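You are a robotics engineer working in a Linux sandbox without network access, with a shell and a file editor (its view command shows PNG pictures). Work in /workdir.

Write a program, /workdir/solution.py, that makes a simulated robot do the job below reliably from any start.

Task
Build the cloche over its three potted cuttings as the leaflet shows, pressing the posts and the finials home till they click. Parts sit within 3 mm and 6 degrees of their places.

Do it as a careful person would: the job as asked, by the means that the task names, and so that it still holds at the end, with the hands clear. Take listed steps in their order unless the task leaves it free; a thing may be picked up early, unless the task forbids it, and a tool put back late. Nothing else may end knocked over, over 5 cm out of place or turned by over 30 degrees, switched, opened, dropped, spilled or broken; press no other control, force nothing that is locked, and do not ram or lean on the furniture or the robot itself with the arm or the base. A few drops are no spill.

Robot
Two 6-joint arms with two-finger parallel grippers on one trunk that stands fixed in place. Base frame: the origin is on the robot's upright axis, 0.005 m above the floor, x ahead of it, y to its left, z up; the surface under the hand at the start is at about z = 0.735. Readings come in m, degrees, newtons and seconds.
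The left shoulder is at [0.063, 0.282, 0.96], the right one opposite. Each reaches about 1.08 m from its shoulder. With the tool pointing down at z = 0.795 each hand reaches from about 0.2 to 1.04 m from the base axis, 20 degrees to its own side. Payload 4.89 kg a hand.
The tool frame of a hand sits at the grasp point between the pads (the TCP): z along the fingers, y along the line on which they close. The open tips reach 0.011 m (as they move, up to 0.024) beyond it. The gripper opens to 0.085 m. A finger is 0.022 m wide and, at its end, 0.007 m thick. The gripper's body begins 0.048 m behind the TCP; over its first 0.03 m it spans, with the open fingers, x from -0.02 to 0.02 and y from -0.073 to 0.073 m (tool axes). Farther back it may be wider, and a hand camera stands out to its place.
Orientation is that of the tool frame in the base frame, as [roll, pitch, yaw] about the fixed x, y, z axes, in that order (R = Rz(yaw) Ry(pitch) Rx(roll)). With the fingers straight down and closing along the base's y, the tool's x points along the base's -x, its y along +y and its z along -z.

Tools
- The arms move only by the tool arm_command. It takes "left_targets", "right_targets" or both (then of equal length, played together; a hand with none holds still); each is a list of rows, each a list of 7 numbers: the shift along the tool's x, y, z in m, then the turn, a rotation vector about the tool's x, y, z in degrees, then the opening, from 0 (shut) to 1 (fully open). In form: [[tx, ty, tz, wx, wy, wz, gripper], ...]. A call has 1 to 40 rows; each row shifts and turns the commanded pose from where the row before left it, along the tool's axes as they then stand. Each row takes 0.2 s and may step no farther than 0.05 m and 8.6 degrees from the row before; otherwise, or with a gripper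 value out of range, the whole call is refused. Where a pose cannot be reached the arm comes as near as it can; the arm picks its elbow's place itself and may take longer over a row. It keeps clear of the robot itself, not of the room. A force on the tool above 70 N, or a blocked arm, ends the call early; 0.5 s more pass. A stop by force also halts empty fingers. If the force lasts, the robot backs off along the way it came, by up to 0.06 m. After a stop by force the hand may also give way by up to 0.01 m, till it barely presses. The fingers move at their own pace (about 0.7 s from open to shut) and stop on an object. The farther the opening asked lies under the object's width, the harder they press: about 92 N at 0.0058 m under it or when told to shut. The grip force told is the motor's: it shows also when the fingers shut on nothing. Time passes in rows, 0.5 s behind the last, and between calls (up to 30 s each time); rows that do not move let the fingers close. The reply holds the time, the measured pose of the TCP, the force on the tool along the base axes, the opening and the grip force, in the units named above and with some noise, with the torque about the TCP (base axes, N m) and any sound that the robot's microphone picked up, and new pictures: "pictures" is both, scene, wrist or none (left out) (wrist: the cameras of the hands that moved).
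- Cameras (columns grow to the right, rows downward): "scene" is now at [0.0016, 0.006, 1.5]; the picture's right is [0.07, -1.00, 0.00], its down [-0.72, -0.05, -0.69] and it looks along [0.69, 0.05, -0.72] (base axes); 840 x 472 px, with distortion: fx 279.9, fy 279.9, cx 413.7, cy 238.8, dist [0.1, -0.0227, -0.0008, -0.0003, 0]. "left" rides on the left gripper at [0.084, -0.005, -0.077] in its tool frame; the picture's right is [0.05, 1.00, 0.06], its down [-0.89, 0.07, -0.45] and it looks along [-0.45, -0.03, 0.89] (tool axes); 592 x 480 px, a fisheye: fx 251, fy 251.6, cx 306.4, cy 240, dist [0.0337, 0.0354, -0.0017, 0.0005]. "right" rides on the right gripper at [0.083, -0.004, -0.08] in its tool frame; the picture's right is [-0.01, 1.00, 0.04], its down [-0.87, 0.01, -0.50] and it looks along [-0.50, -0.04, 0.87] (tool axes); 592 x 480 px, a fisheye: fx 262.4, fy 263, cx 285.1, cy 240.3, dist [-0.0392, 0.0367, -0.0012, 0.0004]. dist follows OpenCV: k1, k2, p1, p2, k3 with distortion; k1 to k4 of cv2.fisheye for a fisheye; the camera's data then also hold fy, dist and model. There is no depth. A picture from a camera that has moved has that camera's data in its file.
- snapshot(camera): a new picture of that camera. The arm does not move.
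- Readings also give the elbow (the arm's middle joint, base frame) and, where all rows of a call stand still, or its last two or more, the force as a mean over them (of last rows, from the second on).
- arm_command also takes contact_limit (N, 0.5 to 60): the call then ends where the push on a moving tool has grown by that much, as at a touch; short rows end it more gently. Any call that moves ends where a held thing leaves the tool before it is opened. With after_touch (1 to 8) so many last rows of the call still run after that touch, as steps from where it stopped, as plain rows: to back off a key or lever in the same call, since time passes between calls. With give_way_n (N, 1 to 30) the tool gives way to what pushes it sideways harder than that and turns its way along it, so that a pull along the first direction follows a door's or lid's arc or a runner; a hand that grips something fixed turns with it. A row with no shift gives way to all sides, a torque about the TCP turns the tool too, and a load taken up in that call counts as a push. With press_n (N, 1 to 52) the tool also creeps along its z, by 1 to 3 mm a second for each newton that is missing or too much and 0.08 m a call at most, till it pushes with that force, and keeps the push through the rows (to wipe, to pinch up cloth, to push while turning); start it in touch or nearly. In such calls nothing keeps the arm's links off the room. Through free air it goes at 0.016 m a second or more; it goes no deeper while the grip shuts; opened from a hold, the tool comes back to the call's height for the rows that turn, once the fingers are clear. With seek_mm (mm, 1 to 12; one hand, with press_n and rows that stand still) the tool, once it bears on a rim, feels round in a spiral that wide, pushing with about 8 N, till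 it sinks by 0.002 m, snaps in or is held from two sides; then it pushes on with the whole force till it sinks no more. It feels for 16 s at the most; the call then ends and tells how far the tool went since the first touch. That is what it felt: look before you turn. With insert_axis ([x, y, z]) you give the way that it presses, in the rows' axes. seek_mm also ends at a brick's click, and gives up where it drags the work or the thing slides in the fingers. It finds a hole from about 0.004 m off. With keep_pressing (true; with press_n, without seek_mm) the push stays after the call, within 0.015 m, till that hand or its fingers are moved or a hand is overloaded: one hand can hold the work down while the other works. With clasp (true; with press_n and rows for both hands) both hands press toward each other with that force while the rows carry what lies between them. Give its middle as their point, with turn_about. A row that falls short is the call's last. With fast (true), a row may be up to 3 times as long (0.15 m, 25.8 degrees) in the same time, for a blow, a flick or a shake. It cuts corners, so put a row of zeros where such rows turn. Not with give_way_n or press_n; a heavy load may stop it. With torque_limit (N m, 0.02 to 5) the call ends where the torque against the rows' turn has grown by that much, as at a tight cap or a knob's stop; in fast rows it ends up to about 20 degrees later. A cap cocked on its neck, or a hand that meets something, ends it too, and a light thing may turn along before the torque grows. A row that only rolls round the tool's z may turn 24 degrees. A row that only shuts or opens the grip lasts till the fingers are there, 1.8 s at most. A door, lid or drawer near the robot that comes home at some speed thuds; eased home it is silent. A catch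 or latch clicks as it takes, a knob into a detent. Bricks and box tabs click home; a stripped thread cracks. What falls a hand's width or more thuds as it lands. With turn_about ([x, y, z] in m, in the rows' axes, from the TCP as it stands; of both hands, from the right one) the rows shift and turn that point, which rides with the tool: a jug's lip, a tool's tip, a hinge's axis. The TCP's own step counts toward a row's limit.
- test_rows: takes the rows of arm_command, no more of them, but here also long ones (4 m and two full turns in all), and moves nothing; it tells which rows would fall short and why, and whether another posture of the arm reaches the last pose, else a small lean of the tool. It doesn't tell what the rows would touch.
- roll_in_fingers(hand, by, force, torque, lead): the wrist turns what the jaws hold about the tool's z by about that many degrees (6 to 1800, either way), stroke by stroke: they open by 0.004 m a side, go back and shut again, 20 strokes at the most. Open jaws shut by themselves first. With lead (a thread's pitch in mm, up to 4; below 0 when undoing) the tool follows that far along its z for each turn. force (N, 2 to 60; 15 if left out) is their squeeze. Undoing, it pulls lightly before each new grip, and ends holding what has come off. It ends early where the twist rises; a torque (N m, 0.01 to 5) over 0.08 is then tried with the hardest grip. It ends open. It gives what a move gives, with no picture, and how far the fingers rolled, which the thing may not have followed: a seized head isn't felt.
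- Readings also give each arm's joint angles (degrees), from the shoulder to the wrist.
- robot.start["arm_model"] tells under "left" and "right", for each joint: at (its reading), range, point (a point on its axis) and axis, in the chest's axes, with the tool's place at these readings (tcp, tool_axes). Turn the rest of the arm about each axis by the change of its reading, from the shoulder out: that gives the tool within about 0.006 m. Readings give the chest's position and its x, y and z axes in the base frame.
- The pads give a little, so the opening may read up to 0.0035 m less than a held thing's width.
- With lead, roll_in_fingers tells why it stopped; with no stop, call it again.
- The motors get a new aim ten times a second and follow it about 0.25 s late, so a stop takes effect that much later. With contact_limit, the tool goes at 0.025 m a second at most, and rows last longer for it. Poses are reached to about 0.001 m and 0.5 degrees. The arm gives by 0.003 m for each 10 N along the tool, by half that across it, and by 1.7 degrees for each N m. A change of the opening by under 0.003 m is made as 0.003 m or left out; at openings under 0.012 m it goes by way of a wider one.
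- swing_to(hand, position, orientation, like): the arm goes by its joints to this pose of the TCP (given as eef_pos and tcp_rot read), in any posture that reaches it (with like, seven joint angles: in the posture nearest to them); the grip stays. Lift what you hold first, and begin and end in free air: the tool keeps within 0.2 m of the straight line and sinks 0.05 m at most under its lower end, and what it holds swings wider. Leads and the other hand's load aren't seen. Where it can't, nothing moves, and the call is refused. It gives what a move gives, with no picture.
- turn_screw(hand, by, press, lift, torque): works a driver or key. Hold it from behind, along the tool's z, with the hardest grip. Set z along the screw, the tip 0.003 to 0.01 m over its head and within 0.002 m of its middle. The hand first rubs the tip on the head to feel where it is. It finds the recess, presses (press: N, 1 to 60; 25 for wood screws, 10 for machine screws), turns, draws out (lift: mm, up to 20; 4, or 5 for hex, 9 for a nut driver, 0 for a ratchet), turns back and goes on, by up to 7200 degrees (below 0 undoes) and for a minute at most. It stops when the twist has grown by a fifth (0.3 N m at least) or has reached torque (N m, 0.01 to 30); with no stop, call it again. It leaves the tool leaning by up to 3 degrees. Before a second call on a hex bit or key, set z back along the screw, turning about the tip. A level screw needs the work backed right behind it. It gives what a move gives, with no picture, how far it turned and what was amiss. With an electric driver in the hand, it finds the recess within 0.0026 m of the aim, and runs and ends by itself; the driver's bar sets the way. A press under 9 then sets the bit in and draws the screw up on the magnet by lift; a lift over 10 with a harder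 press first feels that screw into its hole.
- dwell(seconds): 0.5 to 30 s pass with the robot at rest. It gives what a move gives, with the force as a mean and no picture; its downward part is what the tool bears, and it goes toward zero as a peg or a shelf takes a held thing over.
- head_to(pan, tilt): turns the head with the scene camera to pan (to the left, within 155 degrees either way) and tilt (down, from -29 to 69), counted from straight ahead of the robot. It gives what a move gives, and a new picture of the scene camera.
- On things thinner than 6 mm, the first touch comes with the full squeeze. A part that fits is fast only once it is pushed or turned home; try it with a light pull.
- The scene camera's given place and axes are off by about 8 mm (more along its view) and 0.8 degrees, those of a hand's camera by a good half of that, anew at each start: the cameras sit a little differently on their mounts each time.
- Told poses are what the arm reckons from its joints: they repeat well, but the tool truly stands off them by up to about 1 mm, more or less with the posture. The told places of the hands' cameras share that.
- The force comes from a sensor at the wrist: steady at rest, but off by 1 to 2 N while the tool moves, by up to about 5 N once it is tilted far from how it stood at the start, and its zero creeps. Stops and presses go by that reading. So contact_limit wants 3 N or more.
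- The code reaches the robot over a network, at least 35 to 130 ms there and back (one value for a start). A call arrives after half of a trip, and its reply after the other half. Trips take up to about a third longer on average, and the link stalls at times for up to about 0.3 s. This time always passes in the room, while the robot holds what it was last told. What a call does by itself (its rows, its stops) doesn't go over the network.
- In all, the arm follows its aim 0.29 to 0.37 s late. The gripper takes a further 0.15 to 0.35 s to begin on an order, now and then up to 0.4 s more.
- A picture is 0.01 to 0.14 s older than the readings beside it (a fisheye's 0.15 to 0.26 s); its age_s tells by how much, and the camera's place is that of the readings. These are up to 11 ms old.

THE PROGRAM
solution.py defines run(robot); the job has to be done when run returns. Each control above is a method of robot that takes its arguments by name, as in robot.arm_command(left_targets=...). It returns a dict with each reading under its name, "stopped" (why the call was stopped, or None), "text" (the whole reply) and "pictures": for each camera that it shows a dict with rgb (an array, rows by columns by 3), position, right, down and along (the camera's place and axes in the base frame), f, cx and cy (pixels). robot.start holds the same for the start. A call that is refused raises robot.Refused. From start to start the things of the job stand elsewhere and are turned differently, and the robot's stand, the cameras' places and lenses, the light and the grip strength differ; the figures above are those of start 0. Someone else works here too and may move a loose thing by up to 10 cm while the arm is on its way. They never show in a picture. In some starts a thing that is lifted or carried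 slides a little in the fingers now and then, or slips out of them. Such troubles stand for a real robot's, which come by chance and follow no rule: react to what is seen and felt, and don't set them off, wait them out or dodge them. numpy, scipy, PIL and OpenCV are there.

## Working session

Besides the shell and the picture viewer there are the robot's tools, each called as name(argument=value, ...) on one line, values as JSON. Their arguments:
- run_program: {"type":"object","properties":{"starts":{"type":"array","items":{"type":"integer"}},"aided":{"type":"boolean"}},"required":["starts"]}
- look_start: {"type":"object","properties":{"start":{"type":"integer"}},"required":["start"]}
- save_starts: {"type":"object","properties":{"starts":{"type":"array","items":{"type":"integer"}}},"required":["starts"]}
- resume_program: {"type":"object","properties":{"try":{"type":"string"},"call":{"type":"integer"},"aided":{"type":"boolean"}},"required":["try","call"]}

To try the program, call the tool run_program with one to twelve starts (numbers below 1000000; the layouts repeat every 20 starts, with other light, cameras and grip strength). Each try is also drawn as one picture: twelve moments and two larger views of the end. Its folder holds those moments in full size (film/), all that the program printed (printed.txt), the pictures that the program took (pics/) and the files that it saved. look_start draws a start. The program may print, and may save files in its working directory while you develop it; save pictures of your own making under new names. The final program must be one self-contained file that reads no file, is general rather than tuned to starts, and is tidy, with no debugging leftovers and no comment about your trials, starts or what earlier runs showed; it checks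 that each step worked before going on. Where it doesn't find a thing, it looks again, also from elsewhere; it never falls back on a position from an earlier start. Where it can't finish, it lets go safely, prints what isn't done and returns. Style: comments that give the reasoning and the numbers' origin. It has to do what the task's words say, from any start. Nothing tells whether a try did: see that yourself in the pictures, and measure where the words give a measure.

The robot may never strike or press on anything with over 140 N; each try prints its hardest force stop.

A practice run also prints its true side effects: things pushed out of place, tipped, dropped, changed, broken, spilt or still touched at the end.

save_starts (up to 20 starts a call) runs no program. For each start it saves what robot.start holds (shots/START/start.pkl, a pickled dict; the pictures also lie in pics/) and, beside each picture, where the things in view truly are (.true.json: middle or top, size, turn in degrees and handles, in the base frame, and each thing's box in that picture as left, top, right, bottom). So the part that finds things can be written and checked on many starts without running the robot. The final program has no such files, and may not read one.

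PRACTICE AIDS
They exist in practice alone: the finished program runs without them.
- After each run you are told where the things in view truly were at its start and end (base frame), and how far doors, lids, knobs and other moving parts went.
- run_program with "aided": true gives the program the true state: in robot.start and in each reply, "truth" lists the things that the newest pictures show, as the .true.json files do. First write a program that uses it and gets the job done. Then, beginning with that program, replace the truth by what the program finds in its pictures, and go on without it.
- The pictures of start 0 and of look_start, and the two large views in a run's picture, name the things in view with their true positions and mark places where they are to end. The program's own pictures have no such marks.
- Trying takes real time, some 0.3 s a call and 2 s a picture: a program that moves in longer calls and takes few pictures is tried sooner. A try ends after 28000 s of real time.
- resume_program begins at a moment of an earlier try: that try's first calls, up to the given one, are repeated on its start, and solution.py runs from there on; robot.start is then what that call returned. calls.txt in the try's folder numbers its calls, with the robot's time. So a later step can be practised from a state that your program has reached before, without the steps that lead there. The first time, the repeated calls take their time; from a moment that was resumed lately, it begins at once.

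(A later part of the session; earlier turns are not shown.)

run_program(starts=[280,281,283,284,285,289,291,294,296,299], aided=true)

```text
start 280: the program ran to its end; ended at 1197 s after 633 calls; force stops 0; side effects: none; picture: runs/045_start280/film.png
truly, at the start (base frame, m): cloche base middle [0.727, 0.09, 0.747], turned -74.0 degrees; potted coleus cutting middle [0.866, 0.036, 0.776], turned -39.0 degrees; potted coleus cutting middle [0.569, 0.085, 0.776], turned -111.0 degrees; potted coleus cutting middle [0.865, -0.049, 0.776], turned -126.0 degrees; short acrylic pane middle [0.693, 0.383, 0.793], turned 55.0 degrees; short acrylic pane middle [0.72, 0.364, 0.793], turned 55.0 degrees; long acrylic pane middle [0.748, 0.345, 0.793], turned 55.0 degrees; long acrylic pane middle [0.775, 0.326, 0.793], turned 55.0 degrees; cloche top frame middle [0.685, -0.192, 0.742], turned -68.0 degrees; cloche roof middle [0.952, -0.165, 0.773], turned -172.0 degrees; grooved post middle [0.602, 0.443, 0.806], turned 163.0 degrees; grooved post middle [0.596, 0.396, 0.806], turned 167.0 degrees; grooved post middle [0.589, 0.35, 0.806], turned -126.0 degrees; grooved post middle [0.582, 0.304, 0.806], turned 105.0 degrees; brass finial middle [0.557, -0.197, 0.742], turned -154.0 degrees; brass finial middle [0.777, -0.431, 0.742], turned -10.0 degrees
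truly, at the end (base frame, m): cloche base middle [0.728, 0.087, 0.747], turned -74.0 degrees; potted coleus cutting middle [0.715, 0.134, 0.784], turned -128.0 degrees; potted coleus cutting middle [0.74, 0.041, 0.784], turned -140.0 degrees; potted coleus cutting middle [0.728, 0.086, 0.784], turned -110.0 degrees; short acrylic pane middle [0.751, 0.006, 0.81], turned 16.0 degrees; short acrylic pane middle [0.705, 0.168, 0.81], turned 16.0 degrees; long acrylic pane middle [0.673, 0.072, 0.81], turned -74.0 degrees; long acrylic pane middle [0.781, 0.102, 0.81], turned -74.0 degrees; cloche top frame middle [0.728, 0.087, 0.869], turned 106.0 degrees; cloche roof middle [0.728, 0.087, 0.906], turned -74.0 degrees; grooved post middle [0.697, -0.009, 0.809], turned 106.0 degrees; grooved post middle [0.651, 0.153, 0.809], turned 106.0 degrees; grooved post middle [0.804, 0.021, 0.809], turned -164.0 degrees; grooved post middle [0.759, 0.183, 0.809], turned -164.0 degrees; brass finial middle [0.707, 0.158, 0.94], turned -10.0 degrees; brass finial middle [0.748, 0.015, 0.94], turned -151.0 degrees
Setback: the right arm was stopped: stopped in row 15 (right hand): the held thing left the tool; the commanded pose is now the measured one.
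The cloche is built.

start 281: the program ran to its end; ended at 1087 s after 580 calls; force stops 0; side effects: none; picture: runs/045_start281/film.png
truly, at the start (base frame, m): cloche base middle [0.64, 0.061, 0.742], turned -74.0 degrees; potted coleus cutting middle [0.509, 0.057, 0.771], turned 30.0 degrees; potted coleus cutting middle [0.832, 0.034, 0.771], turned 126.0 degrees; potted coleus cutting middle [0.688, -0.358, 0.771], turned -86.0 degrees; short acrylic pane middle [0.602, 0.304, 0.787], turned -76.0 degrees; short acrylic pane middle [0.634, 0.312, 0.787], turned 104.0 degrees; long acrylic pane middle [0.666, 0.32, 0.787], turned 104.0 degrees; long acrylic pane middle [0.699, 0.328, 0.787], turned 104.0 degrees; cloche top frame middle [0.581, -0.207, 0.737], turned -102.0 degrees; cloche roof middle [0.792, -0.191, 0.768], turned -173.0 degrees; grooved post middle [0.519, 0.365, 0.8], turned -102.0 degrees; grooved post middle [0.516, 0.319, 0.8], turned 134.0 degrees; grooved post middle [0.513, 0.273, 0.8], turned -68.0 degrees; grooved post middle [0.51, 0.227, 0.8], turned -151.0 degrees; brass finial middle [0.579, -0.37, 0.738], turned 144.0 degrees; brass finial middle [0.529, -0.045, 0.738], turned -60.0 degrees
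truly, at the end (base frame, m): cloche base middle [0.64, 0.062, 0.742], turned -74.0 degrees; potted coleus cutting middle [0.654, 0.016, 0.779], turned -74.0 degrees; potted coleus cutting middle [0.627, 0.109, 0.779], turned 67.0 degrees; potted coleus cutting middle [0.64, 0.063, 0.779], turned 21.0 degrees; short acrylic pane middle [0.664, -0.017, 0.804], turned 16.0 degrees; short acrylic pane middle [0.618, 0.143, 0.804], turned -164.0 degrees; long acrylic pane middle [0.586, 0.046, 0.804], turned 106.0 degrees; long acrylic pane middle [0.693, 0.077, 0.804], turned 106.0 degrees; cloche top frame middle [0.641, 0.062, 0.863], turned -74.0 degrees; cloche roof middle [0.641, 0.062, 0.9], turned -74.0 degrees; grooved post middle [0.564, 0.127, 0.803], turned -164.0 degrees; grooved post middle [0.67, 0.158, 0.803], turned 106.0 degrees; grooved post middle [0.61, -0.033, 0.803], turned 16.0 degrees; grooved post middle [0.717, -0.002, 0.803], turned -164.0 degrees; brass finial middle [0.662, -0.01, 0.934], turned -76.0 degrees; brass finial middle [0.62, 0.133, 0.934], turned 40.0 degrees
Setback: the right arm was stopped: stopped in row 5 (right hand): the held thing left the tool; the commanded pose is now the measured one.
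The cloche is built.

start 283: the program ran to its end; ended at 1042 s after 564 calls; force stops 0; side effects: none; picture: runs/045_start283/film.png
truly, at the start (base frame, m): cloche base middle [0.702, 0.116, 0.749], turned -87.0 degrees; potted coleus cutting middle [0.513, 0.02, 0.779], turned -155.0 degrees; potted coleus cutting middle [0.485, 0.122, 0.779], turned -5.0 degrees; potted coleus cutting middle [0.491, -0.345, 0.779], turned 63.0 degrees; short acrylic pane middle [0.562, 0.32, 0.797], turned 118.0 degrees; short acrylic pane middle [0.593, 0.337, 0.797], turned 118.0 degrees; long acrylic pane middle [0.624, 0.354, 0.797], turned 118.0 degrees; long acrylic pane middle [0.655, 0.371, 0.797], turned 118.0 degrees; cloche top frame middle [0.535, -0.168, 0.743], turned -92.0 degrees; cloche roof middle [0.706, -0.212, 0.776], turned -106.0 degrees; grooved post middle [0.419, 0.384, 0.81], turned -47.0 degrees; grooved post middle [0.429, 0.336, 0.81], turned -134.0 degrees; grooved post middle [0.439, 0.288, 0.81], turned 82.0 degrees; grooved post middle [0.449, 0.24, 0.81], turned -116.0 degrees; brass finial middle [0.437, -0.21, 0.744], turned -108.0 degrees; brass finial middle [0.587, -0.323, 0.744], turned -16.0 degrees
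truly, at the end (base frame, m): cloche base middle [0.698, 0.11, 0.749], turned -88.0 degrees; potted coleus cutting middle [0.696, 0.16, 0.787], turned -138.0 degrees; potted coleus cutting middle [0.697, 0.11, 0.787], turned 58.0 degrees; potted coleus cutting middle [0.7, 0.06, 0.787], turned 36.0 degrees; short acrylic pane middle [0.694, 0.199, 0.814], turned -177.0 degrees; short acrylic pane middle [0.701, 0.023, 0.814], turned -178.0 degrees; long acrylic pane middle [0.639, 0.108, 0.814], turned 92.0 degrees; long acrylic pane middle [0.757, 0.114, 0.814], turned 92.0 degrees; cloche top frame middle [0.698, 0.111, 0.876], turned 93.0 degrees; cloche roof middle [0.698, 0.111, 0.916], turned -87.0 degrees; grooved post middle [0.753, 0.201, 0.813], turned 2.0 degrees; grooved post middle [0.76, 0.025, 0.813], turned -178.0 degrees; grooved post middle [0.635, 0.196, 0.813], turned 3.0 degrees; grooved post middle [0.643, 0.02, 0.813], turned -178.0 degrees; brass finial middle [0.701, 0.033, 0.951], turned -167.0 degrees; brass finial middle [0.694, 0.189, 0.951], turned 105.0 degrees
Setback: the fingers shut to 0.0 mm on the finial.
The cloche is built.

start 284: the program ran to its end; ended at 1140 s after 602 calls; force stops 0; side effects: none; picture: runs/045_start284/film.png
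truly, at the start (base frame, m): cloche base middle [0.823, -0.025, 0.745], turned 10.0 degrees; potted coleus cutting middle [0.648, 0.059, 0.775], turned -119.0 degrees; potted coleus cutting middle [0.617, -0.034, 0.775], turned -80.0 degrees; potted coleus cutting middle [0.61, -0.089, 0.775], turned 45.0 degrees; short acrylic pane middle [0.929, -0.379, 0.792], turned -103.0 degrees; short acrylic pane middle [0.895, -0.372, 0.792], turned -103.0 degrees; long acrylic pane middle [0.862, -0.364, 0.792], turned -103.0 degrees; long acrylic pane middle [0.829, -0.356, 0.792], turned -103.0 degrees; cloche top frame middle [0.7, -0.271, 0.74], turned -106.0 degrees; cloche roof middle [0.891, 0.193, 0.771], turned 88.0 degrees; grooved post middle [0.632, 0.298, 0.805], turned 114.0 degrees; grooved post middle [0.65, 0.254, 0.805], turned 32.0 degrees; grooved post middle [0.667, 0.21, 0.805], turned 131.0 degrees; grooved post middle [0.685, 0.166, 0.805], turned 80.0 degrees; brass finial middle [0.636, -0.495, 0.74], turned 88.0 degrees; brass finial middle [0.715, -0.428, 0.74], turned -80.0 degrees
truly, at the end (base frame, m): cloche base middle [0.736, -0.065, 0.745], turned -2.0 degrees; potted coleus cutting middle [0.687, -0.064, 0.783], turned -121.0 degrees; potted coleus cutting middle [0.786, -0.067, 0.783], turned -97.0 degrees; potted coleus cutting middle [0.736, -0.064, 0.783], turned -61.0 degrees; short acrylic pane middle [0.82, -0.068, 0.809], turned -92.0 degrees; short acrylic pane middle [0.65, -0.062, 0.809], turned -92.0 degrees; long acrylic pane middle [0.733, -0.121, 0.809], turned 178.0 degrees; long acrylic pane middle [0.738, -0.008, 0.809], turned 178.0 degrees; cloche top frame middle [0.735, -0.065, 0.869], turned 178.0 degrees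; cloche roof middle [0.736, -0.064, 0.907], turned 178.0 degrees; grooved post middle [0.652, -0.005, 0.808], turned 178.0 degrees; grooved post middle [0.648, -0.119, 0.808], turned -2.0 degrees; grooved post middle [0.823, -0.011, 0.808], turned 88.0 degrees; brass finial middle [0.812, -0.067, 0.941], turned 155.0 degrees; brass finial middle [0.661, -0.062, 0.941], turned -158.0 degrees
Setback: the right arm was stopped: stopped in row 32 (right hand): the held thing left the tool; the commanded pose is now the measured one.
The cloche is built.

start 285: the program ran to its end; ended at 1372 s after 666 calls; force stops 0; side effects: none; picture: runs/045_start285/film.png
truly, at the start (base frame, m): cloche base middle [0.651, 0.129, 0.751], turned 4.0 degrees; potted coleus cutting middle [0.484, 0.111, 0.782], turned -85.0 degrees; potted coleus cutting middle [0.839, 0.043, 0.782], turned 114.0 degrees; potted coleus cutting middle [0.672, -0.04, 0.782], turned 47.0 degrees; short acrylic pane middle [0.668, 0.364, 0.799], turned 100.0 degrees; short acrylic pane middle [0.702, 0.37, 0.799], turned 100.0 degrees; long acrylic pane middle [0.737, 0.376, 0.799], turned 100.0 degrees; long acrylic pane middle [0.772, 0.382, 0.799], turned 100.0 degrees; cloche top frame middle [0.556, -0.173, 0.745], turned -88.0 degrees; cloche roof middle [0.817, -0.202, 0.778], turned 100.0 degrees; grooved post middle [0.533, 0.444, 0.813], turned 113.0 degrees; grooved post middle [0.533, 0.395, 0.813], turned -38.0 degrees; grooved post middle [0.532, 0.346, 0.813], turned -165.0 degrees; grooved post middle [0.532, 0.298, 0.813], turned 34.0 degrees; brass finial middle [0.559, -0.35, 0.746], turned -28.0 degrees; brass finial middle [0.658, -0.122, 0.746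], turned -146.0 degrees
truly, at the end (base frame, m): cloche base middle [0.651, 0.128, 0.751], turned 3.0 degrees; potted coleus cutting middle [0.6, 0.125, 0.789], turned -82.0 degrees; potted coleus cutting middle [0.701, 0.132, 0.789], turned 127.0 degrees; potted coleus cutting middle [0.65, 0.128, 0.789], turned 49.0 degrees; short acrylic pane middle [0.739, 0.134, 0.817], turned 94.0 degrees; short acrylic pane middle [0.563, 0.124, 0.817], turned 93.0 degrees; long acrylic pane middle [0.646, 0.187, 0.817], turned -177.0 degrees; long acrylic pane middle [0.654, 0.07, 0.817], turned -176.0 degrees; cloche top frame middle [0.65, 0.129, 0.878], turned 3.0 degrees; cloche roof middle [0.65, 0.128, 0.918], turned -176.0 degrees; grooved post middle [0.566, 0.065, 0.816], turned -177.0 degrees; grooved post middle [0.742, 0.075, 0.816], turned 93.0 degrees; grooved post middle [0.735, 0.192, 0.816], turned -87.0 degrees; grooved post middle [0.559, 0.182, 0.816], turned 3.0 degrees; brass finial middle [0.572, 0.123, 0.953], turned -176.0 degrees; brass finial middle [0.728, 0.133, 0.953], turned 65.0 degrees
Setback: the left arm was stopped: stopped in row 12 (left hand): the held thing left the tool; the commanded pose is now the measured one.
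Setback: the post is not to be seen.
Setback: the post is not to be seen.
Setback: the post is not to be seen.
Setback: the post is not to be seen.
Setback: the post is not to be seen.
The cloche is built.

start 289: the program ran to its end; ended at 1038 s after 564 calls; force stops 0; side effects: none; picture: runs/045_start289/film.png
truly, at the start (base frame, m): cloche base middle [0.824, -0.024, 0.759], turned -48.0 degrees; potted coleus cutting middle [0.636, 0.044, 0.788], turned 77.0 degrees; potted coleus cutting middle [0.674, -0.017, 0.788], turned 9.0 degrees; potted coleus cutting middle [0.664, -0.093, 0.788], turned -14.0 degrees; short acrylic pane middle [0.824, 0.204, 0.805], turned 123.0 degrees; short acrylic pane middle [0.853, 0.222, 0.805], turned 123.0 degrees; long acrylic pane middle [0.882, 0.241, 0.805], turned 123.0 degrees; long acrylic pane middle [0.91, 0.259, 0.805], turned 123.0 degrees; cloche top frame middle [0.67, -0.319, 0.753], turned -106.0 degrees; cloche roof middle [0.847, -0.411, 0.785], turned -26.0 degrees; grooved post middle [0.7, 0.284, 0.818], turned -7.0 degrees; grooved post middle [0.693, 0.238, 0.818], turned 63.0 degrees; grooved post middle [0.686, 0.191, 0.818], turned 144.0 degrees; grooved post middle [0.679, 0.144, 0.818], turned -145.0 degrees; brass finial middle [0.573, -0.429, 0.754], turned 24.0 degrees; brass finial middle [0.642, -0.555, 0.754], turned 17.0 degrees
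truly, at the end (base frame, m): cloche base middle [0.708, -0.025, 0.759], turned -71.0 degrees; potted coleus cutting middle [0.691, 0.021, 0.796], turned -175.0 degrees; potted coleus cutting middle [0.724, -0.072, 0.796], turned -77.0 degrees; potted coleus cutting middle [0.708, -0.026, 0.796], turned -160.0 degrees; short acrylic pane middle [0.68, 0.056, 0.822], turned -161.0 degrees; short acrylic pane middle [0.736, -0.105, 0.822], turned -161.0 degrees; long acrylic pane middle [0.654, -0.043, 0.822], turned 109.0 degrees; long acrylic pane middle [0.762, -0.007, 0.822], turned 109.0 degrees; cloche top frame middle [0.707, -0.025, 0.882], turned -71.0 degrees; cloche roof middle [0.707, -0.024, 0.92], turned 109.0 degrees; grooved post middle [0.627, 0.038, 0.821], turned -72.0 degrees; grooved post middle [0.681, -0.124, 0.821], turned 18.0 degrees; grooved post middle [0.734, 0.074, 0.821], turned 19.0 degrees; grooved post middle [0.789, -0.087, 0.821], turned -72.0 degrees; brass finial middle [0.683, 0.047, 0.954], turned -70.0 degrees; brass finial middle [0.731, -0.096, 0.954], turned 109.0 degrees
The cloche is built.

start 291: the program ran to its end; ended at 1074 s after 553 calls; force stops 0; side effects: none; picture: runs/045_start291/film.png
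truly, at the start (base frame, m): cloche base middle [0.584, 0.264, 0.758], turned -83.0 degrees; potted coleus cutting middle [0.453, 0.273, 0.787], turned 153.0 degrees; potted coleus cutting middle [0.766, 0.118, 0.787], turned -9.0 degrees; potted coleus cutting middle [0.482, 0.207, 0.787], turned 28.0 degrees; short acrylic pane middle [0.796, -0.039, 0.803], turned 14.0 degrees; short acrylic pane middle [0.788, -0.006, 0.803], turned -166.0 degrees; long acrylic pane middle [0.785, 0.028, 0.803], turned -166.0 degrees; long acrylic pane middle [0.772, 0.059, 0.803], turned -166.0 degrees; cloche top frame middle [0.61, 0.016, 0.752], turned 87.0 degrees; cloche roof middle [0.662, 0.478, 0.783], turned -111.0 degrees; grooved post middle [0.435, 0.554, 0.816], turned -150.0 degrees; grooved post middle [0.446, 0.509, 0.816], turned -176.0 degrees; grooved post middle [0.458, 0.463, 0.816], turned 63.0 degrees; grooved post middle [0.469, 0.418, 0.816], turned -81.0 degrees; brass finial middle [0.679, -0.131, 0.753], turned 76.0 degrees; brass finial middle [0.63, -0.18, 0.753], turned 42.0 degrees
truly, at the end (base frame, m): cloche base middle [0.584, 0.264, 0.758], turned -83.0 degrees; potted coleus cutting middle [0.59, 0.215, 0.794], turned -110.0 degrees; potted coleus cutting middle [0.578, 0.311, 0.794], turned 133.0 degrees; potted coleus cutting middle [0.584, 0.265, 0.794], turned -55.0 degrees; short acrylic pane middle [0.573, 0.347, 0.82], turned 7.0 degrees; short acrylic pane middle [0.594, 0.181, 0.82], turned -173.0 degrees; long acrylic pane middle [0.529, 0.258, 0.82], turned 97.0 degrees; long acrylic pane middle [0.64, 0.271, 0.82], turned 97.0 degrees; cloche top frame middle [0.584, 0.265, 0.879], turned 97.0 degrees; cloche roof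 middle [0.585, 0.265, 0.917], turned 97.0 degrees; grooved post middle [0.629, 0.354, 0.819], turned 97.0 degrees; grooved post middle [0.538, 0.174, 0.819], turned 97.0 degrees; grooved post middle [0.65, 0.188, 0.819], turned 7.0 degrees; grooved post middle [0.518, 0.341, 0.819], turned -173.0 degrees; brass finial middle [0.594, 0.191, 0.95], turned -83.0 degrees; brass finial middle [0.576, 0.339, 0.95], turned 100.0 degrees
Setback: the fingers shut to 0.0 mm on the roof.
The cloche is built.

start 294: the program ran to its end; ended at 1254 s after 601 calls; force stops 0; side effects: cl finial on the floor; picture: runs/045_start294/film.png
truly, at the start (base frame, m): cloche base middle [0.802, 0.027, 0.747], turned -113.0 degrees; potted coleus cutting middle [0.635, 0.127, 0.776], turned -11.0 degrees; potted coleus cutting middle [0.96, 0.076, 0.776], turned -22.0 degrees; potted coleus cutting middle [0.63, 0.007, 0.776], turned -125.0 degrees; short acrylic pane middle [0.753, 0.337, 0.793], turned 66.0 degrees; short acrylic pane middle [0.784, 0.323, 0.793], turned 66.0 degrees; long acrylic pane middle [0.815, 0.309, 0.793], turned 66.0 degrees; long acrylic pane middle [0.845, 0.296, 0.793], turned 66.0 degrees; cloche top frame middle [0.671, -0.266, 0.741], turned -80.0 degrees; cloche roof middle [0.894, -0.201, 0.773], turned 153.0 degrees; grooved post middle [0.618, 0.354, 0.806], turned 81.0 degrees; grooved post middle [0.618, 0.307, 0.806], turned 178.0 degrees; grooved post middle [0.619, 0.261, 0.806], turned 18.0 degrees; grooved post middle [0.62, 0.214, 0.806], turned 7.0 degrees; brass finial middle [0.64, -0.095, 0.742], turned 139.0 degrees; brass finial middle [0.851, -0.341, 0.742], turned -109.0 degrees
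truly, at the end (base frame, m): cloche base middle [0.746, 0.047, 0.747], turned -113.0 degrees; potted coleus cutting middle [0.746, 0.047, 0.784], turned -18.0 degrees; potted coleus cutting middle [0.764, 0.091, 0.784], turned -89.0 degrees; potted coleus cutting middle [0.728, 0.002, 0.784], turned -58.0 degrees; short acrylic pane middle [0.778, 0.124, 0.81], turned -23.0 degrees; short acrylic pane middle [0.714, -0.031, 0.81], turned -23.0 degrees; long acrylic pane middle [0.798, 0.025, 0.81], turned 67.0 degrees; long acrylic pane middle [0.695, 0.068, 0.81], turned 67.0 degrees; cloche top frame middle [0.746, 0.046, 0.868], turned 67.0 degrees; cloche roof middle [0.747, 0.045, 0.906], turned -112.0 degrees; grooved post middle [0.662, -0.009, 0.809], turned -23.0 degrees; grooved post middle [0.726, 0.146, 0.809], turned 67.0 degrees; grooved post middle [0.765, -0.052, 0.809], turned -23.0 degrees; grooved post middle [0.83, 0.103, 0.809], turned 67.0 degrees; brass finial middle [0.718, -0.024, 0.94], turned 17.0 degrees
Setback: the left arm was stopped: stopped in row 14 (left hand): the held thing left the tool; the commanded pose is now the measured one.
Setback: the finial is not to be seen.
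Setback: the finial is not to be seen.
Setback: the finial is not to be seen.
Setback: the finial is not to be seen.
Setback: the finial is not to be seen.
Setback: the finial is not to be seen.
Setback: the finial is not to be seen.
Giving up: the finial is not to be seen.
Not built in: finial.

start 296: the program ran to its end; ended at 1159 s after 609 calls; force stops 0; side effects: none; picture: runs/045_start296/film.png
truly, at the start (base frame, m): cloche base middle [0.793, 0.09, 0.745], turned -75.0 degrees; potted coleus cutting middle [0.641, 0.138, 0.775], turned -178.0 degrees; potted coleus cutting middle [0.887, -0.068, 0.775], turned -8.0 degrees; potted coleus cutting middle [0.624, 0.027, 0.775], turned -41.0 degrees; short acrylic pane middle [0.848, 0.332, 0.791], turned 93.0 degrees; short acrylic pane middle [0.882, 0.334, 0.791], turned 93.0 degrees; long acrylic pane middle [0.916, 0.336, 0.791], turned 93.0 degrees; long acrylic pane middle [0.95, 0.338, 0.791], turned 93.0 degrees; cloche top frame middle [0.673, -0.185, 0.739], turned -98.0 degrees; cloche roof middle [0.882, -0.226, 0.771], turned 105.0 degrees; grooved post middle [0.731, 0.46, 0.805], turned 29.0 degrees; grooved post middle [0.737, 0.413, 0.805], turned 86.0 degrees; grooved post middle [0.742, 0.366, 0.805], turned 17.0 degrees; grooved post middle [0.747, 0.319, 0.805], turned -152.0 degrees; brass finial middle [0.737, -0.33, 0.74], turned -137.0 degrees; brass finial middle [0.677, -0.318, 0.74], turned -82.0 degrees
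truly, at the end (base frame, m): cloche base middle [0.733, 0.07, 0.745], turned -74.0 degrees; potted coleus cutting middle [0.732, 0.07, 0.782], turned 93.0 degrees; potted coleus cutting middle [0.72, 0.118, 0.782], turned 52.0 degrees; potted coleus cutting middle [0.746, 0.022, 0.782], turned -146.0 degrees; short acrylic pane middle [0.71, 0.152, 0.809], turned 16.0 degrees; short acrylic pane middle [0.756, -0.012, 0.809], turned 16.0 degrees; long acrylic pane middle [0.788, 0.084, 0.809], turned -74.0 degrees; long acrylic pane middle [0.679, 0.054, 0.809], turned -74.0 degrees; cloche top frame middle [0.733, 0.07, 0.868], turned -74.0 degrees; cloche roof middle [0.733, 0.07, 0.907], turned -74.0 degrees; grooved post middle [0.701, -0.028, 0.808], turned 15.0 degrees; grooved post middle [0.655, 0.137, 0.808], turned 15.0 degrees; grooved post middle [0.765, 0.167, 0.808], turned 105.0 degrees; grooved post middle [0.811, 0.003, 0.808], turned -164.0 degrees; brass finial middle [0.713, 0.143, 0.941], turned 24.0 degrees; brass finial middle [0.753, -0.003, 0.941], turned -74.0 degrees
Setback: the fingers shut to 0.0 mm on the roof.
The cloche is built.

start 299: the program ran to its end; ended at 1007 s after 546 calls; force stops 0; side effects: none; picture: runs/045_start299/film.png
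truly, at the start (base frame, m): cloche base middle [0.788, 0.103, 0.747], turned -2.0 degrees; potted coleus cutting middle [0.922, 0.254, 0.777], turned 46.0 degrees; potted coleus cutting middle [0.913, -0.096, 0.777], turned -120.0 degrees; potted coleus cutting middle [0.639, 0.176, 0.777], turned -27.0 degrees; short acrylic pane middle [0.862, -0.255, 0.794], turned 106.0 degrees; short acrylic pane middle [0.895, -0.246, 0.794], turned 106.0 degrees; long acrylic pane middle [0.928, -0.237, 0.794], turned 106.0 degrees; long acrylic pane middle [0.96, -0.228, 0.794], turned 106.0 degrees; cloche top frame middle [0.74, -0.099, 0.742], turned -114.0 degrees; cloche roof middle [0.798, 0.292, 0.774], turned -96.0 degrees; grooved post middle [0.613, 0.45, 0.807], turned 78.0 degrees; grooved post middle [0.62, 0.403, 0.807], turned 41.0 degrees; grooved post middle [0.628, 0.356, 0.807], turned -139.0 degrees; grooved post middle [0.635, 0.309, 0.807], turned 41.0 degrees; brass finial middle [0.688, -0.255, 0.743], turned 93.0 degrees; brass finial middle [0.614, -0.197, 0.743], turned 152.0 degrees
truly, at the end (base frame, m): cloche base middle [0.74, 0.102, 0.747], turned -15.0 degrees; potted coleus cutting middle [0.741, 0.102, 0.785], turned -13.0 degrees; potted coleus cutting middle [0.693, 0.114, 0.785], turned -74.0 degrees; potted coleus cutting middle [0.788, 0.09, 0.785], turned -132.0 degrees; short acrylic pane middle [0.658, 0.124, 0.811], turned -105.0 degrees; short acrylic pane middle [0.823, 0.081, 0.811], turned -104.0 degrees; long acrylic pane middle [0.726, 0.048, 0.811], turned 165.0 degrees; long acrylic pane middle [0.755, 0.158, 0.811], turned 165.0 degrees; cloche top frame middle [0.74, 0.103, 0.871], turned 166.0 degrees; cloche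 roof middle [0.74, 0.102, 0.909], turned 166.0 degrees; grooved post middle [0.671, 0.179, 0.81], turned 76.0 degrees; grooved post middle [0.808, 0.026, 0.81], turned -105.0 degrees; grooved post middle [0.643, 0.068, 0.81], turned -104.0 degrees; grooved post middle [0.837, 0.136, 0.81], turned 75.0 degrees; brass finial middle [0.814, 0.083, 0.944], turned 166.0 degrees; brass finial middle [0.667, 0.121, 0.944], turned 85.0 degrees
The cloche is built.
```

```bash
cd /workdir && grep "ROOF\|NUDGED" runs/045_start*/dbg.txt | cut -c1-220 | head -150
```

```text
runs/045_start280/dbg.txt: 547 ROOF [ 0.2 -1.5  0.2 -0.2] true [-0.4 -1.3] frame [-0.1 -0.3]
runs/045_start280/dbg.txt: 555 NUDGED 11.2 [-0.2  0.  -0.6] [-0.1  0.9 -0.1] 0.0
runs/045_start280/dbg.txt: 561 ROOF [ 0.2 -1.1  0.2 -0.1] true [-0.1 -0.3] frame [-0.1 -0.3]
runs/045_start280/dbg.txt: 567 NUDGED 11.2 [ 0.2  0.  -0.7] [-0.5  0.1 -0.3] 0.0
runs/045_start280/dbg.txt: 573 ROOF [ 0.7 -2.4  0.7 -1.1] true [-0.1 -0.3] frame [-0.1 -0.3]
runs/045_start280/dbg.txt: 581 NUDGED 11.2 [ 0.8 -0.2 -0.3] [-0.1 -0.1 -0. ] 0.0
runs/045_start280/dbg.txt: 587 ROOF [ 0.6 -2.3  0.5 -0. ] true [-0.1 -0.3] frame [-0.1 -0.3]
runs/045_start280/dbg.txt: 591 NUDGED 11.2 [ 1.   0.  -1.1] [-0.8  0.6 -0.6] 0.0
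runs/045_start280/dbg.txt: 597 ROOF [ 0.6 -2.1  0.6 -0.1] true [-0.1 -0.3] frame [-0.1 -0.3]
runs/045_start280/dbg.txt: 602 NUDGED 11.2 [ 0.7  0.  -0.5] [-0.3  0.8 -0.3] 0.0
runs/045_start280/dbg.txt: 608 ROOF [ 0.5 -2.6  0.5 -0.4] true [-0.1 -0.3] frame [-0.1 -0.3]
runs/045_start280/dbg.txt: 614 NUDGED 11.2 [ 0.3 -0.1 -0.6] [-0.6  1.3 -0.6] 0.0
runs/045_start280/dbg.txt: 620 ROOF [ 0.5 -2.3  0.5 -0.3] true [-0.1 -0.3] frame [-0.1 -0.3]
runs/045_start280/dbg.txt: 624 NUDGED 11.2 [ 0.7  0.2 -1.4] [-0.6  0.7 -1.1] 0.0
runs/045_start280/dbg.txt: 630 ROOF [ 0.2 -1.7  0.2  0.8] true [-0.1 -0.3] frame [-0.1 -0.3]
runs/045_start281/dbg.txt: 539 ROOF [-0.7 -2.3 -0.7 -0.4] true [-0.8 -1.6] frame [-0.5 -0.7]
runs/045_start281/dbg.txt: 547 NUDGED 11.2 [-0.8 -0.  -0.2] [-1.3  0.1  1.2] 0.0
runs/045_start281/dbg.txt: 553 ROOF [-0.6 -0.2 -0.6  0.1] true [-1.5 -0.4] frame [-0.5 -0.7]
runs/045_start281/dbg.txt: 561 NUDGED 11.2 [-0.3 -0.1 -0.3] [-0.8 -0.1  1.5] 0.0
runs/045_start281/dbg.txt: 567 ROOF [-0.5  0.1 -0.5  0. ] true [-1.5 -0.4] frame [-0.5 -0.7]
runs/045_start281/dbg.txt: 571 NUDGED 11.2 [-0.7  0.  -0.2] [-0.7 -0.2  1.7] 0.0
runs/045_start281/dbg.txt: 577 ROOF [-0.5 -0.4 -0.5  0.2] true [-0.5 -0.7] frame [-0.5 -0.7]
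runs/045_start283/dbg.txt: 522 ROOF [ 0.6 -1.   0.6 -0. ] true [ 0.3 -0.2] frame [ 0.3 -0.2]
runs/045_start283/dbg.txt: 530 NUDGED 11.5 [ 0.9 -0.1  0.2] [ 0.5 -0.8 -0.7] 0.0
runs/045_start283/dbg.txt: 536 ROOF [ 0.5 -0.1  0.5  0.4] true [ 0.3 -0.2] frame [ 0.3 -0.2]
runs/045_start283/dbg.txt: 544 NUDGED 11.5 [ 0.8 -0.1  0.1] [-0.3 -1.5 -0.1] 0.0
runs/045_start283/dbg.txt: 550 ROOF [ 0.3 -0.9  0.3  0. ] true [ 0.3 -0.2] frame [ 0.3 -0.2]
runs/045_start283/dbg.txt: 555 NUDGED 11.5 [ 0.4 -0.1 -0.2] [-0.2 -1.1 -0.1] 0.0
runs/045_start283/dbg.txt: 561 ROOF [ 0.4 -0.4  0.4  0.6] true [ 0.3 -0.2] frame [ 0.3 -0.2]
runs/045_start284/dbg.txt: 561 ROOF [ 2.6  0.6  2.6 -0.4] true [1.4 0.2] frame [0.4 0.1]
runs/045_start284/dbg.txt: 567 NUDGED 11.2 [ 0.5  0.5 -0.1] [-0.7 -0.4  0. ] 0.0
runs/045_start284/dbg.txt: 573 ROOF [-0.3 -0.4 -0.3 -0.1] true [-0.6  0.1] frame [0.4 0.1]
runs/045_start284/dbg.txt: 582 NUDGED 11.2 [-0.7  0.1  0.3] [-0.2 -0.1 -0.3] 0.0
runs/045_start284/dbg.txt: 588 ROOF [-0.4 -0.2 -0.4  0.3] true [-0.6  0.1] frame [0.4 0.1]
runs/045_start284/dbg.txt: 593 NUDGED 11.2 [-0.2 -0.3  0.9] [-0.4 -0.1 -0.1] 0.0
runs/045_start284/dbg.txt: 599 ROOF [-0.2 -0.6 -0.2 -0.4] true [-0.5 -0.9] frame [0.4 0.1]
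runs/045_start285/dbg.txt: 629 ROOF [0.6 0.1 0.6 1.1] true [0.6 0.5] frame [ 0.5 -0.5]
runs/045_start285/dbg.txt: 636 NUDGED 11.5 [ 0.8 -0.1 -0.3] [ 0.5  1.4 -0.1] 0.0
runs/045_start285/dbg.txt: 642 ROOF [ 0.6 -0.1  0.6  0.4] true [0.6 0.5] frame [ 0.5 -0.5]
runs/045_start285/dbg.txt: 647 NUDGED 11.5 [ 0.5 -0.3 -0.9] [ 0.3  1.1 -0.1] 0.0
runs/045_start285/dbg.txt: 653 ROOF [ 0.6 -0.3  0.6  0.2] true [0.6 0.5] frame [ 0.5 -0.5]
runs/045_start285/dbg.txt: 657 NUDGED 11.5 [ 0.7 -0.  -0.7] [ 0.3  0.9 -0.2] 0.0
runs/045_start285/dbg.txt: 663 ROOF [ 0.7 -0.2  0.7  0.5] true [0.6 0.5] frame [ 0.5 -0.5]
runs/045_start289/dbg.txt: 524 ROOF [1.1 0.6 1.1 0.1] true [ 1.2 -0.3] frame [0.2 0. ]
runs/045_start289/dbg.txt: 531 NUDGED 11.2 [ 0.2 -0.1 -0.3] [ 0.  -1.3 -0.3] 0.0
runs/045_start289/dbg.txt: 537 ROOF [-0.4 -0.  -0.4 -0. ] true [-1.  -0.6] frame [-0.1 -0.9]
runs/045_start289/dbg.txt: 545 NUDGED 11.2 [-0.7 -0.1 -0. ] [-0.1 -1.2 -0.3] 0.0
runs/045_start289/dbg.txt: 551 ROOF [-0.5  0.2 -0.5  0.1] true [-1.  -0.6] frame [-0.1 -0.9]
runs/045_start289/dbg.txt: 555 NUDGED 11.2 [-0.5  0.1 -0.4] [-0.5 -0.7  0. ] 0.0
runs/045_start289/dbg.txt: 561 ROOF [-0.5 -0.4 -0.5 -0.3] true [-1.  -0.6] frame [-0.1 -0.9]
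runs/045_start291/dbg.txt: 511 ROOF [0.  1.4 0.  1.6] true [-0.5  2.2] frame [-0.8  0.2]
runs/045_start291/dbg.txt: 519 NUDGED 11.3 [-0.1 -0.4 -0.4] [ 0.1 -0.   0.1] 0.0
runs/045_start291/dbg.txt: 525 ROOF [-0.3 -0.1 -0.3  0.4] true [-0.6  1.2] frame [-0.8  0.2]
runs/045_start291/dbg.txt: 529 NUDGED 11.3 [-0.3  0.1 -1.3] [0.4 0.  0.3] 0.0
runs/045_start291/dbg.txt: 535 ROOF [-0.1  0.9 -0.1  1. ] true [-0.6  1.2] frame [-0.8  0.2]
runs/045_start291/dbg.txt: 544 NUDGED 11.3 [-0.2  0.   0.1] [0.2 0.2 0.1] 0.0
runs/045_start291/dbg.txt: 550 ROOF [-0.2  0.5 -0.2  0.6] true [-0.6  1.2] frame [-0.8  0.2]
runs/045_start296/dbg.txt: 569 ROOF [-2.4 -1.5 -2.4 -1.4] true [-1.8 -1.7] frame [-0.4 -0. ]
runs/045_start296/dbg.txt: 578 NUDGED 11.2 [-0.4  0.8  0.1] [0.5 0.1 1.6] 0.0
runs/045_start296/dbg.txt: 584 ROOF [-0.2 -0.2 -0.2  0.2] true [-0.4 -0. ] frame [-0.4 -0. ]
runs/045_start296/dbg.txt: 589 NUDGED 11.2 [-0.3  0.1  0.5] [-0.  -0.1  0.7] 0.0
runs/045_start296/dbg.txt: 595 ROOF [-0.1 -0.9 -0.1 -0.1] true [-0.4 -0. ] frame [-0.4 -0. ]
runs/045_start296/dbg.txt: 600 NUDGED 11.2 [-0.5 -0.1  0.6] [0.1 0.2 0.3] 0.0
runs/045_start296/dbg.txt: 606 ROOF [-0.2 -0.3 -0.2  0.4] true [-0.4 -0. ] frame [-0.4 -0. ]
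runs/045_start299/dbg.txt: 503 ROOF [ 1.3 -1.3  1.3 -1.9] true [ 1.5 -2.1] frame [ 0.  -0.5]
runs/045_start299/dbg.txt: 512 NUDGED 11.6 [-0.3  0.6  0.1] [ 0.7  0.2 -0.1] 0.0
runs/045_start299/dbg.txt: 518 ROOF [-0.1  0.3 -0.1  0.5] true [ 0.  -0.5] frame [-0.2  0.5]
runs/045_start299/dbg.txt: 527 NUDGED 11.2 [-0.  -0.1 -0.4] [-0.1  0.5  0.2] 0.0
runs/045_start299/dbg.txt: 533 ROOF [0.1 0.6 0.1 0.2] true [ 0.  -0.5] frame [-0.2  0.5]
runs/045_start299/dbg.txt: 537 NUDGED 11.2 [ 0.2  0.1 -0.2] [0.3 0.  0.8] 0.0
runs/045_start299/dbg.txt: 543 ROOF [ 0.   0.2  0.  -0. ] true [ 0.  -0.5] frame [-0.2  0.5]
```

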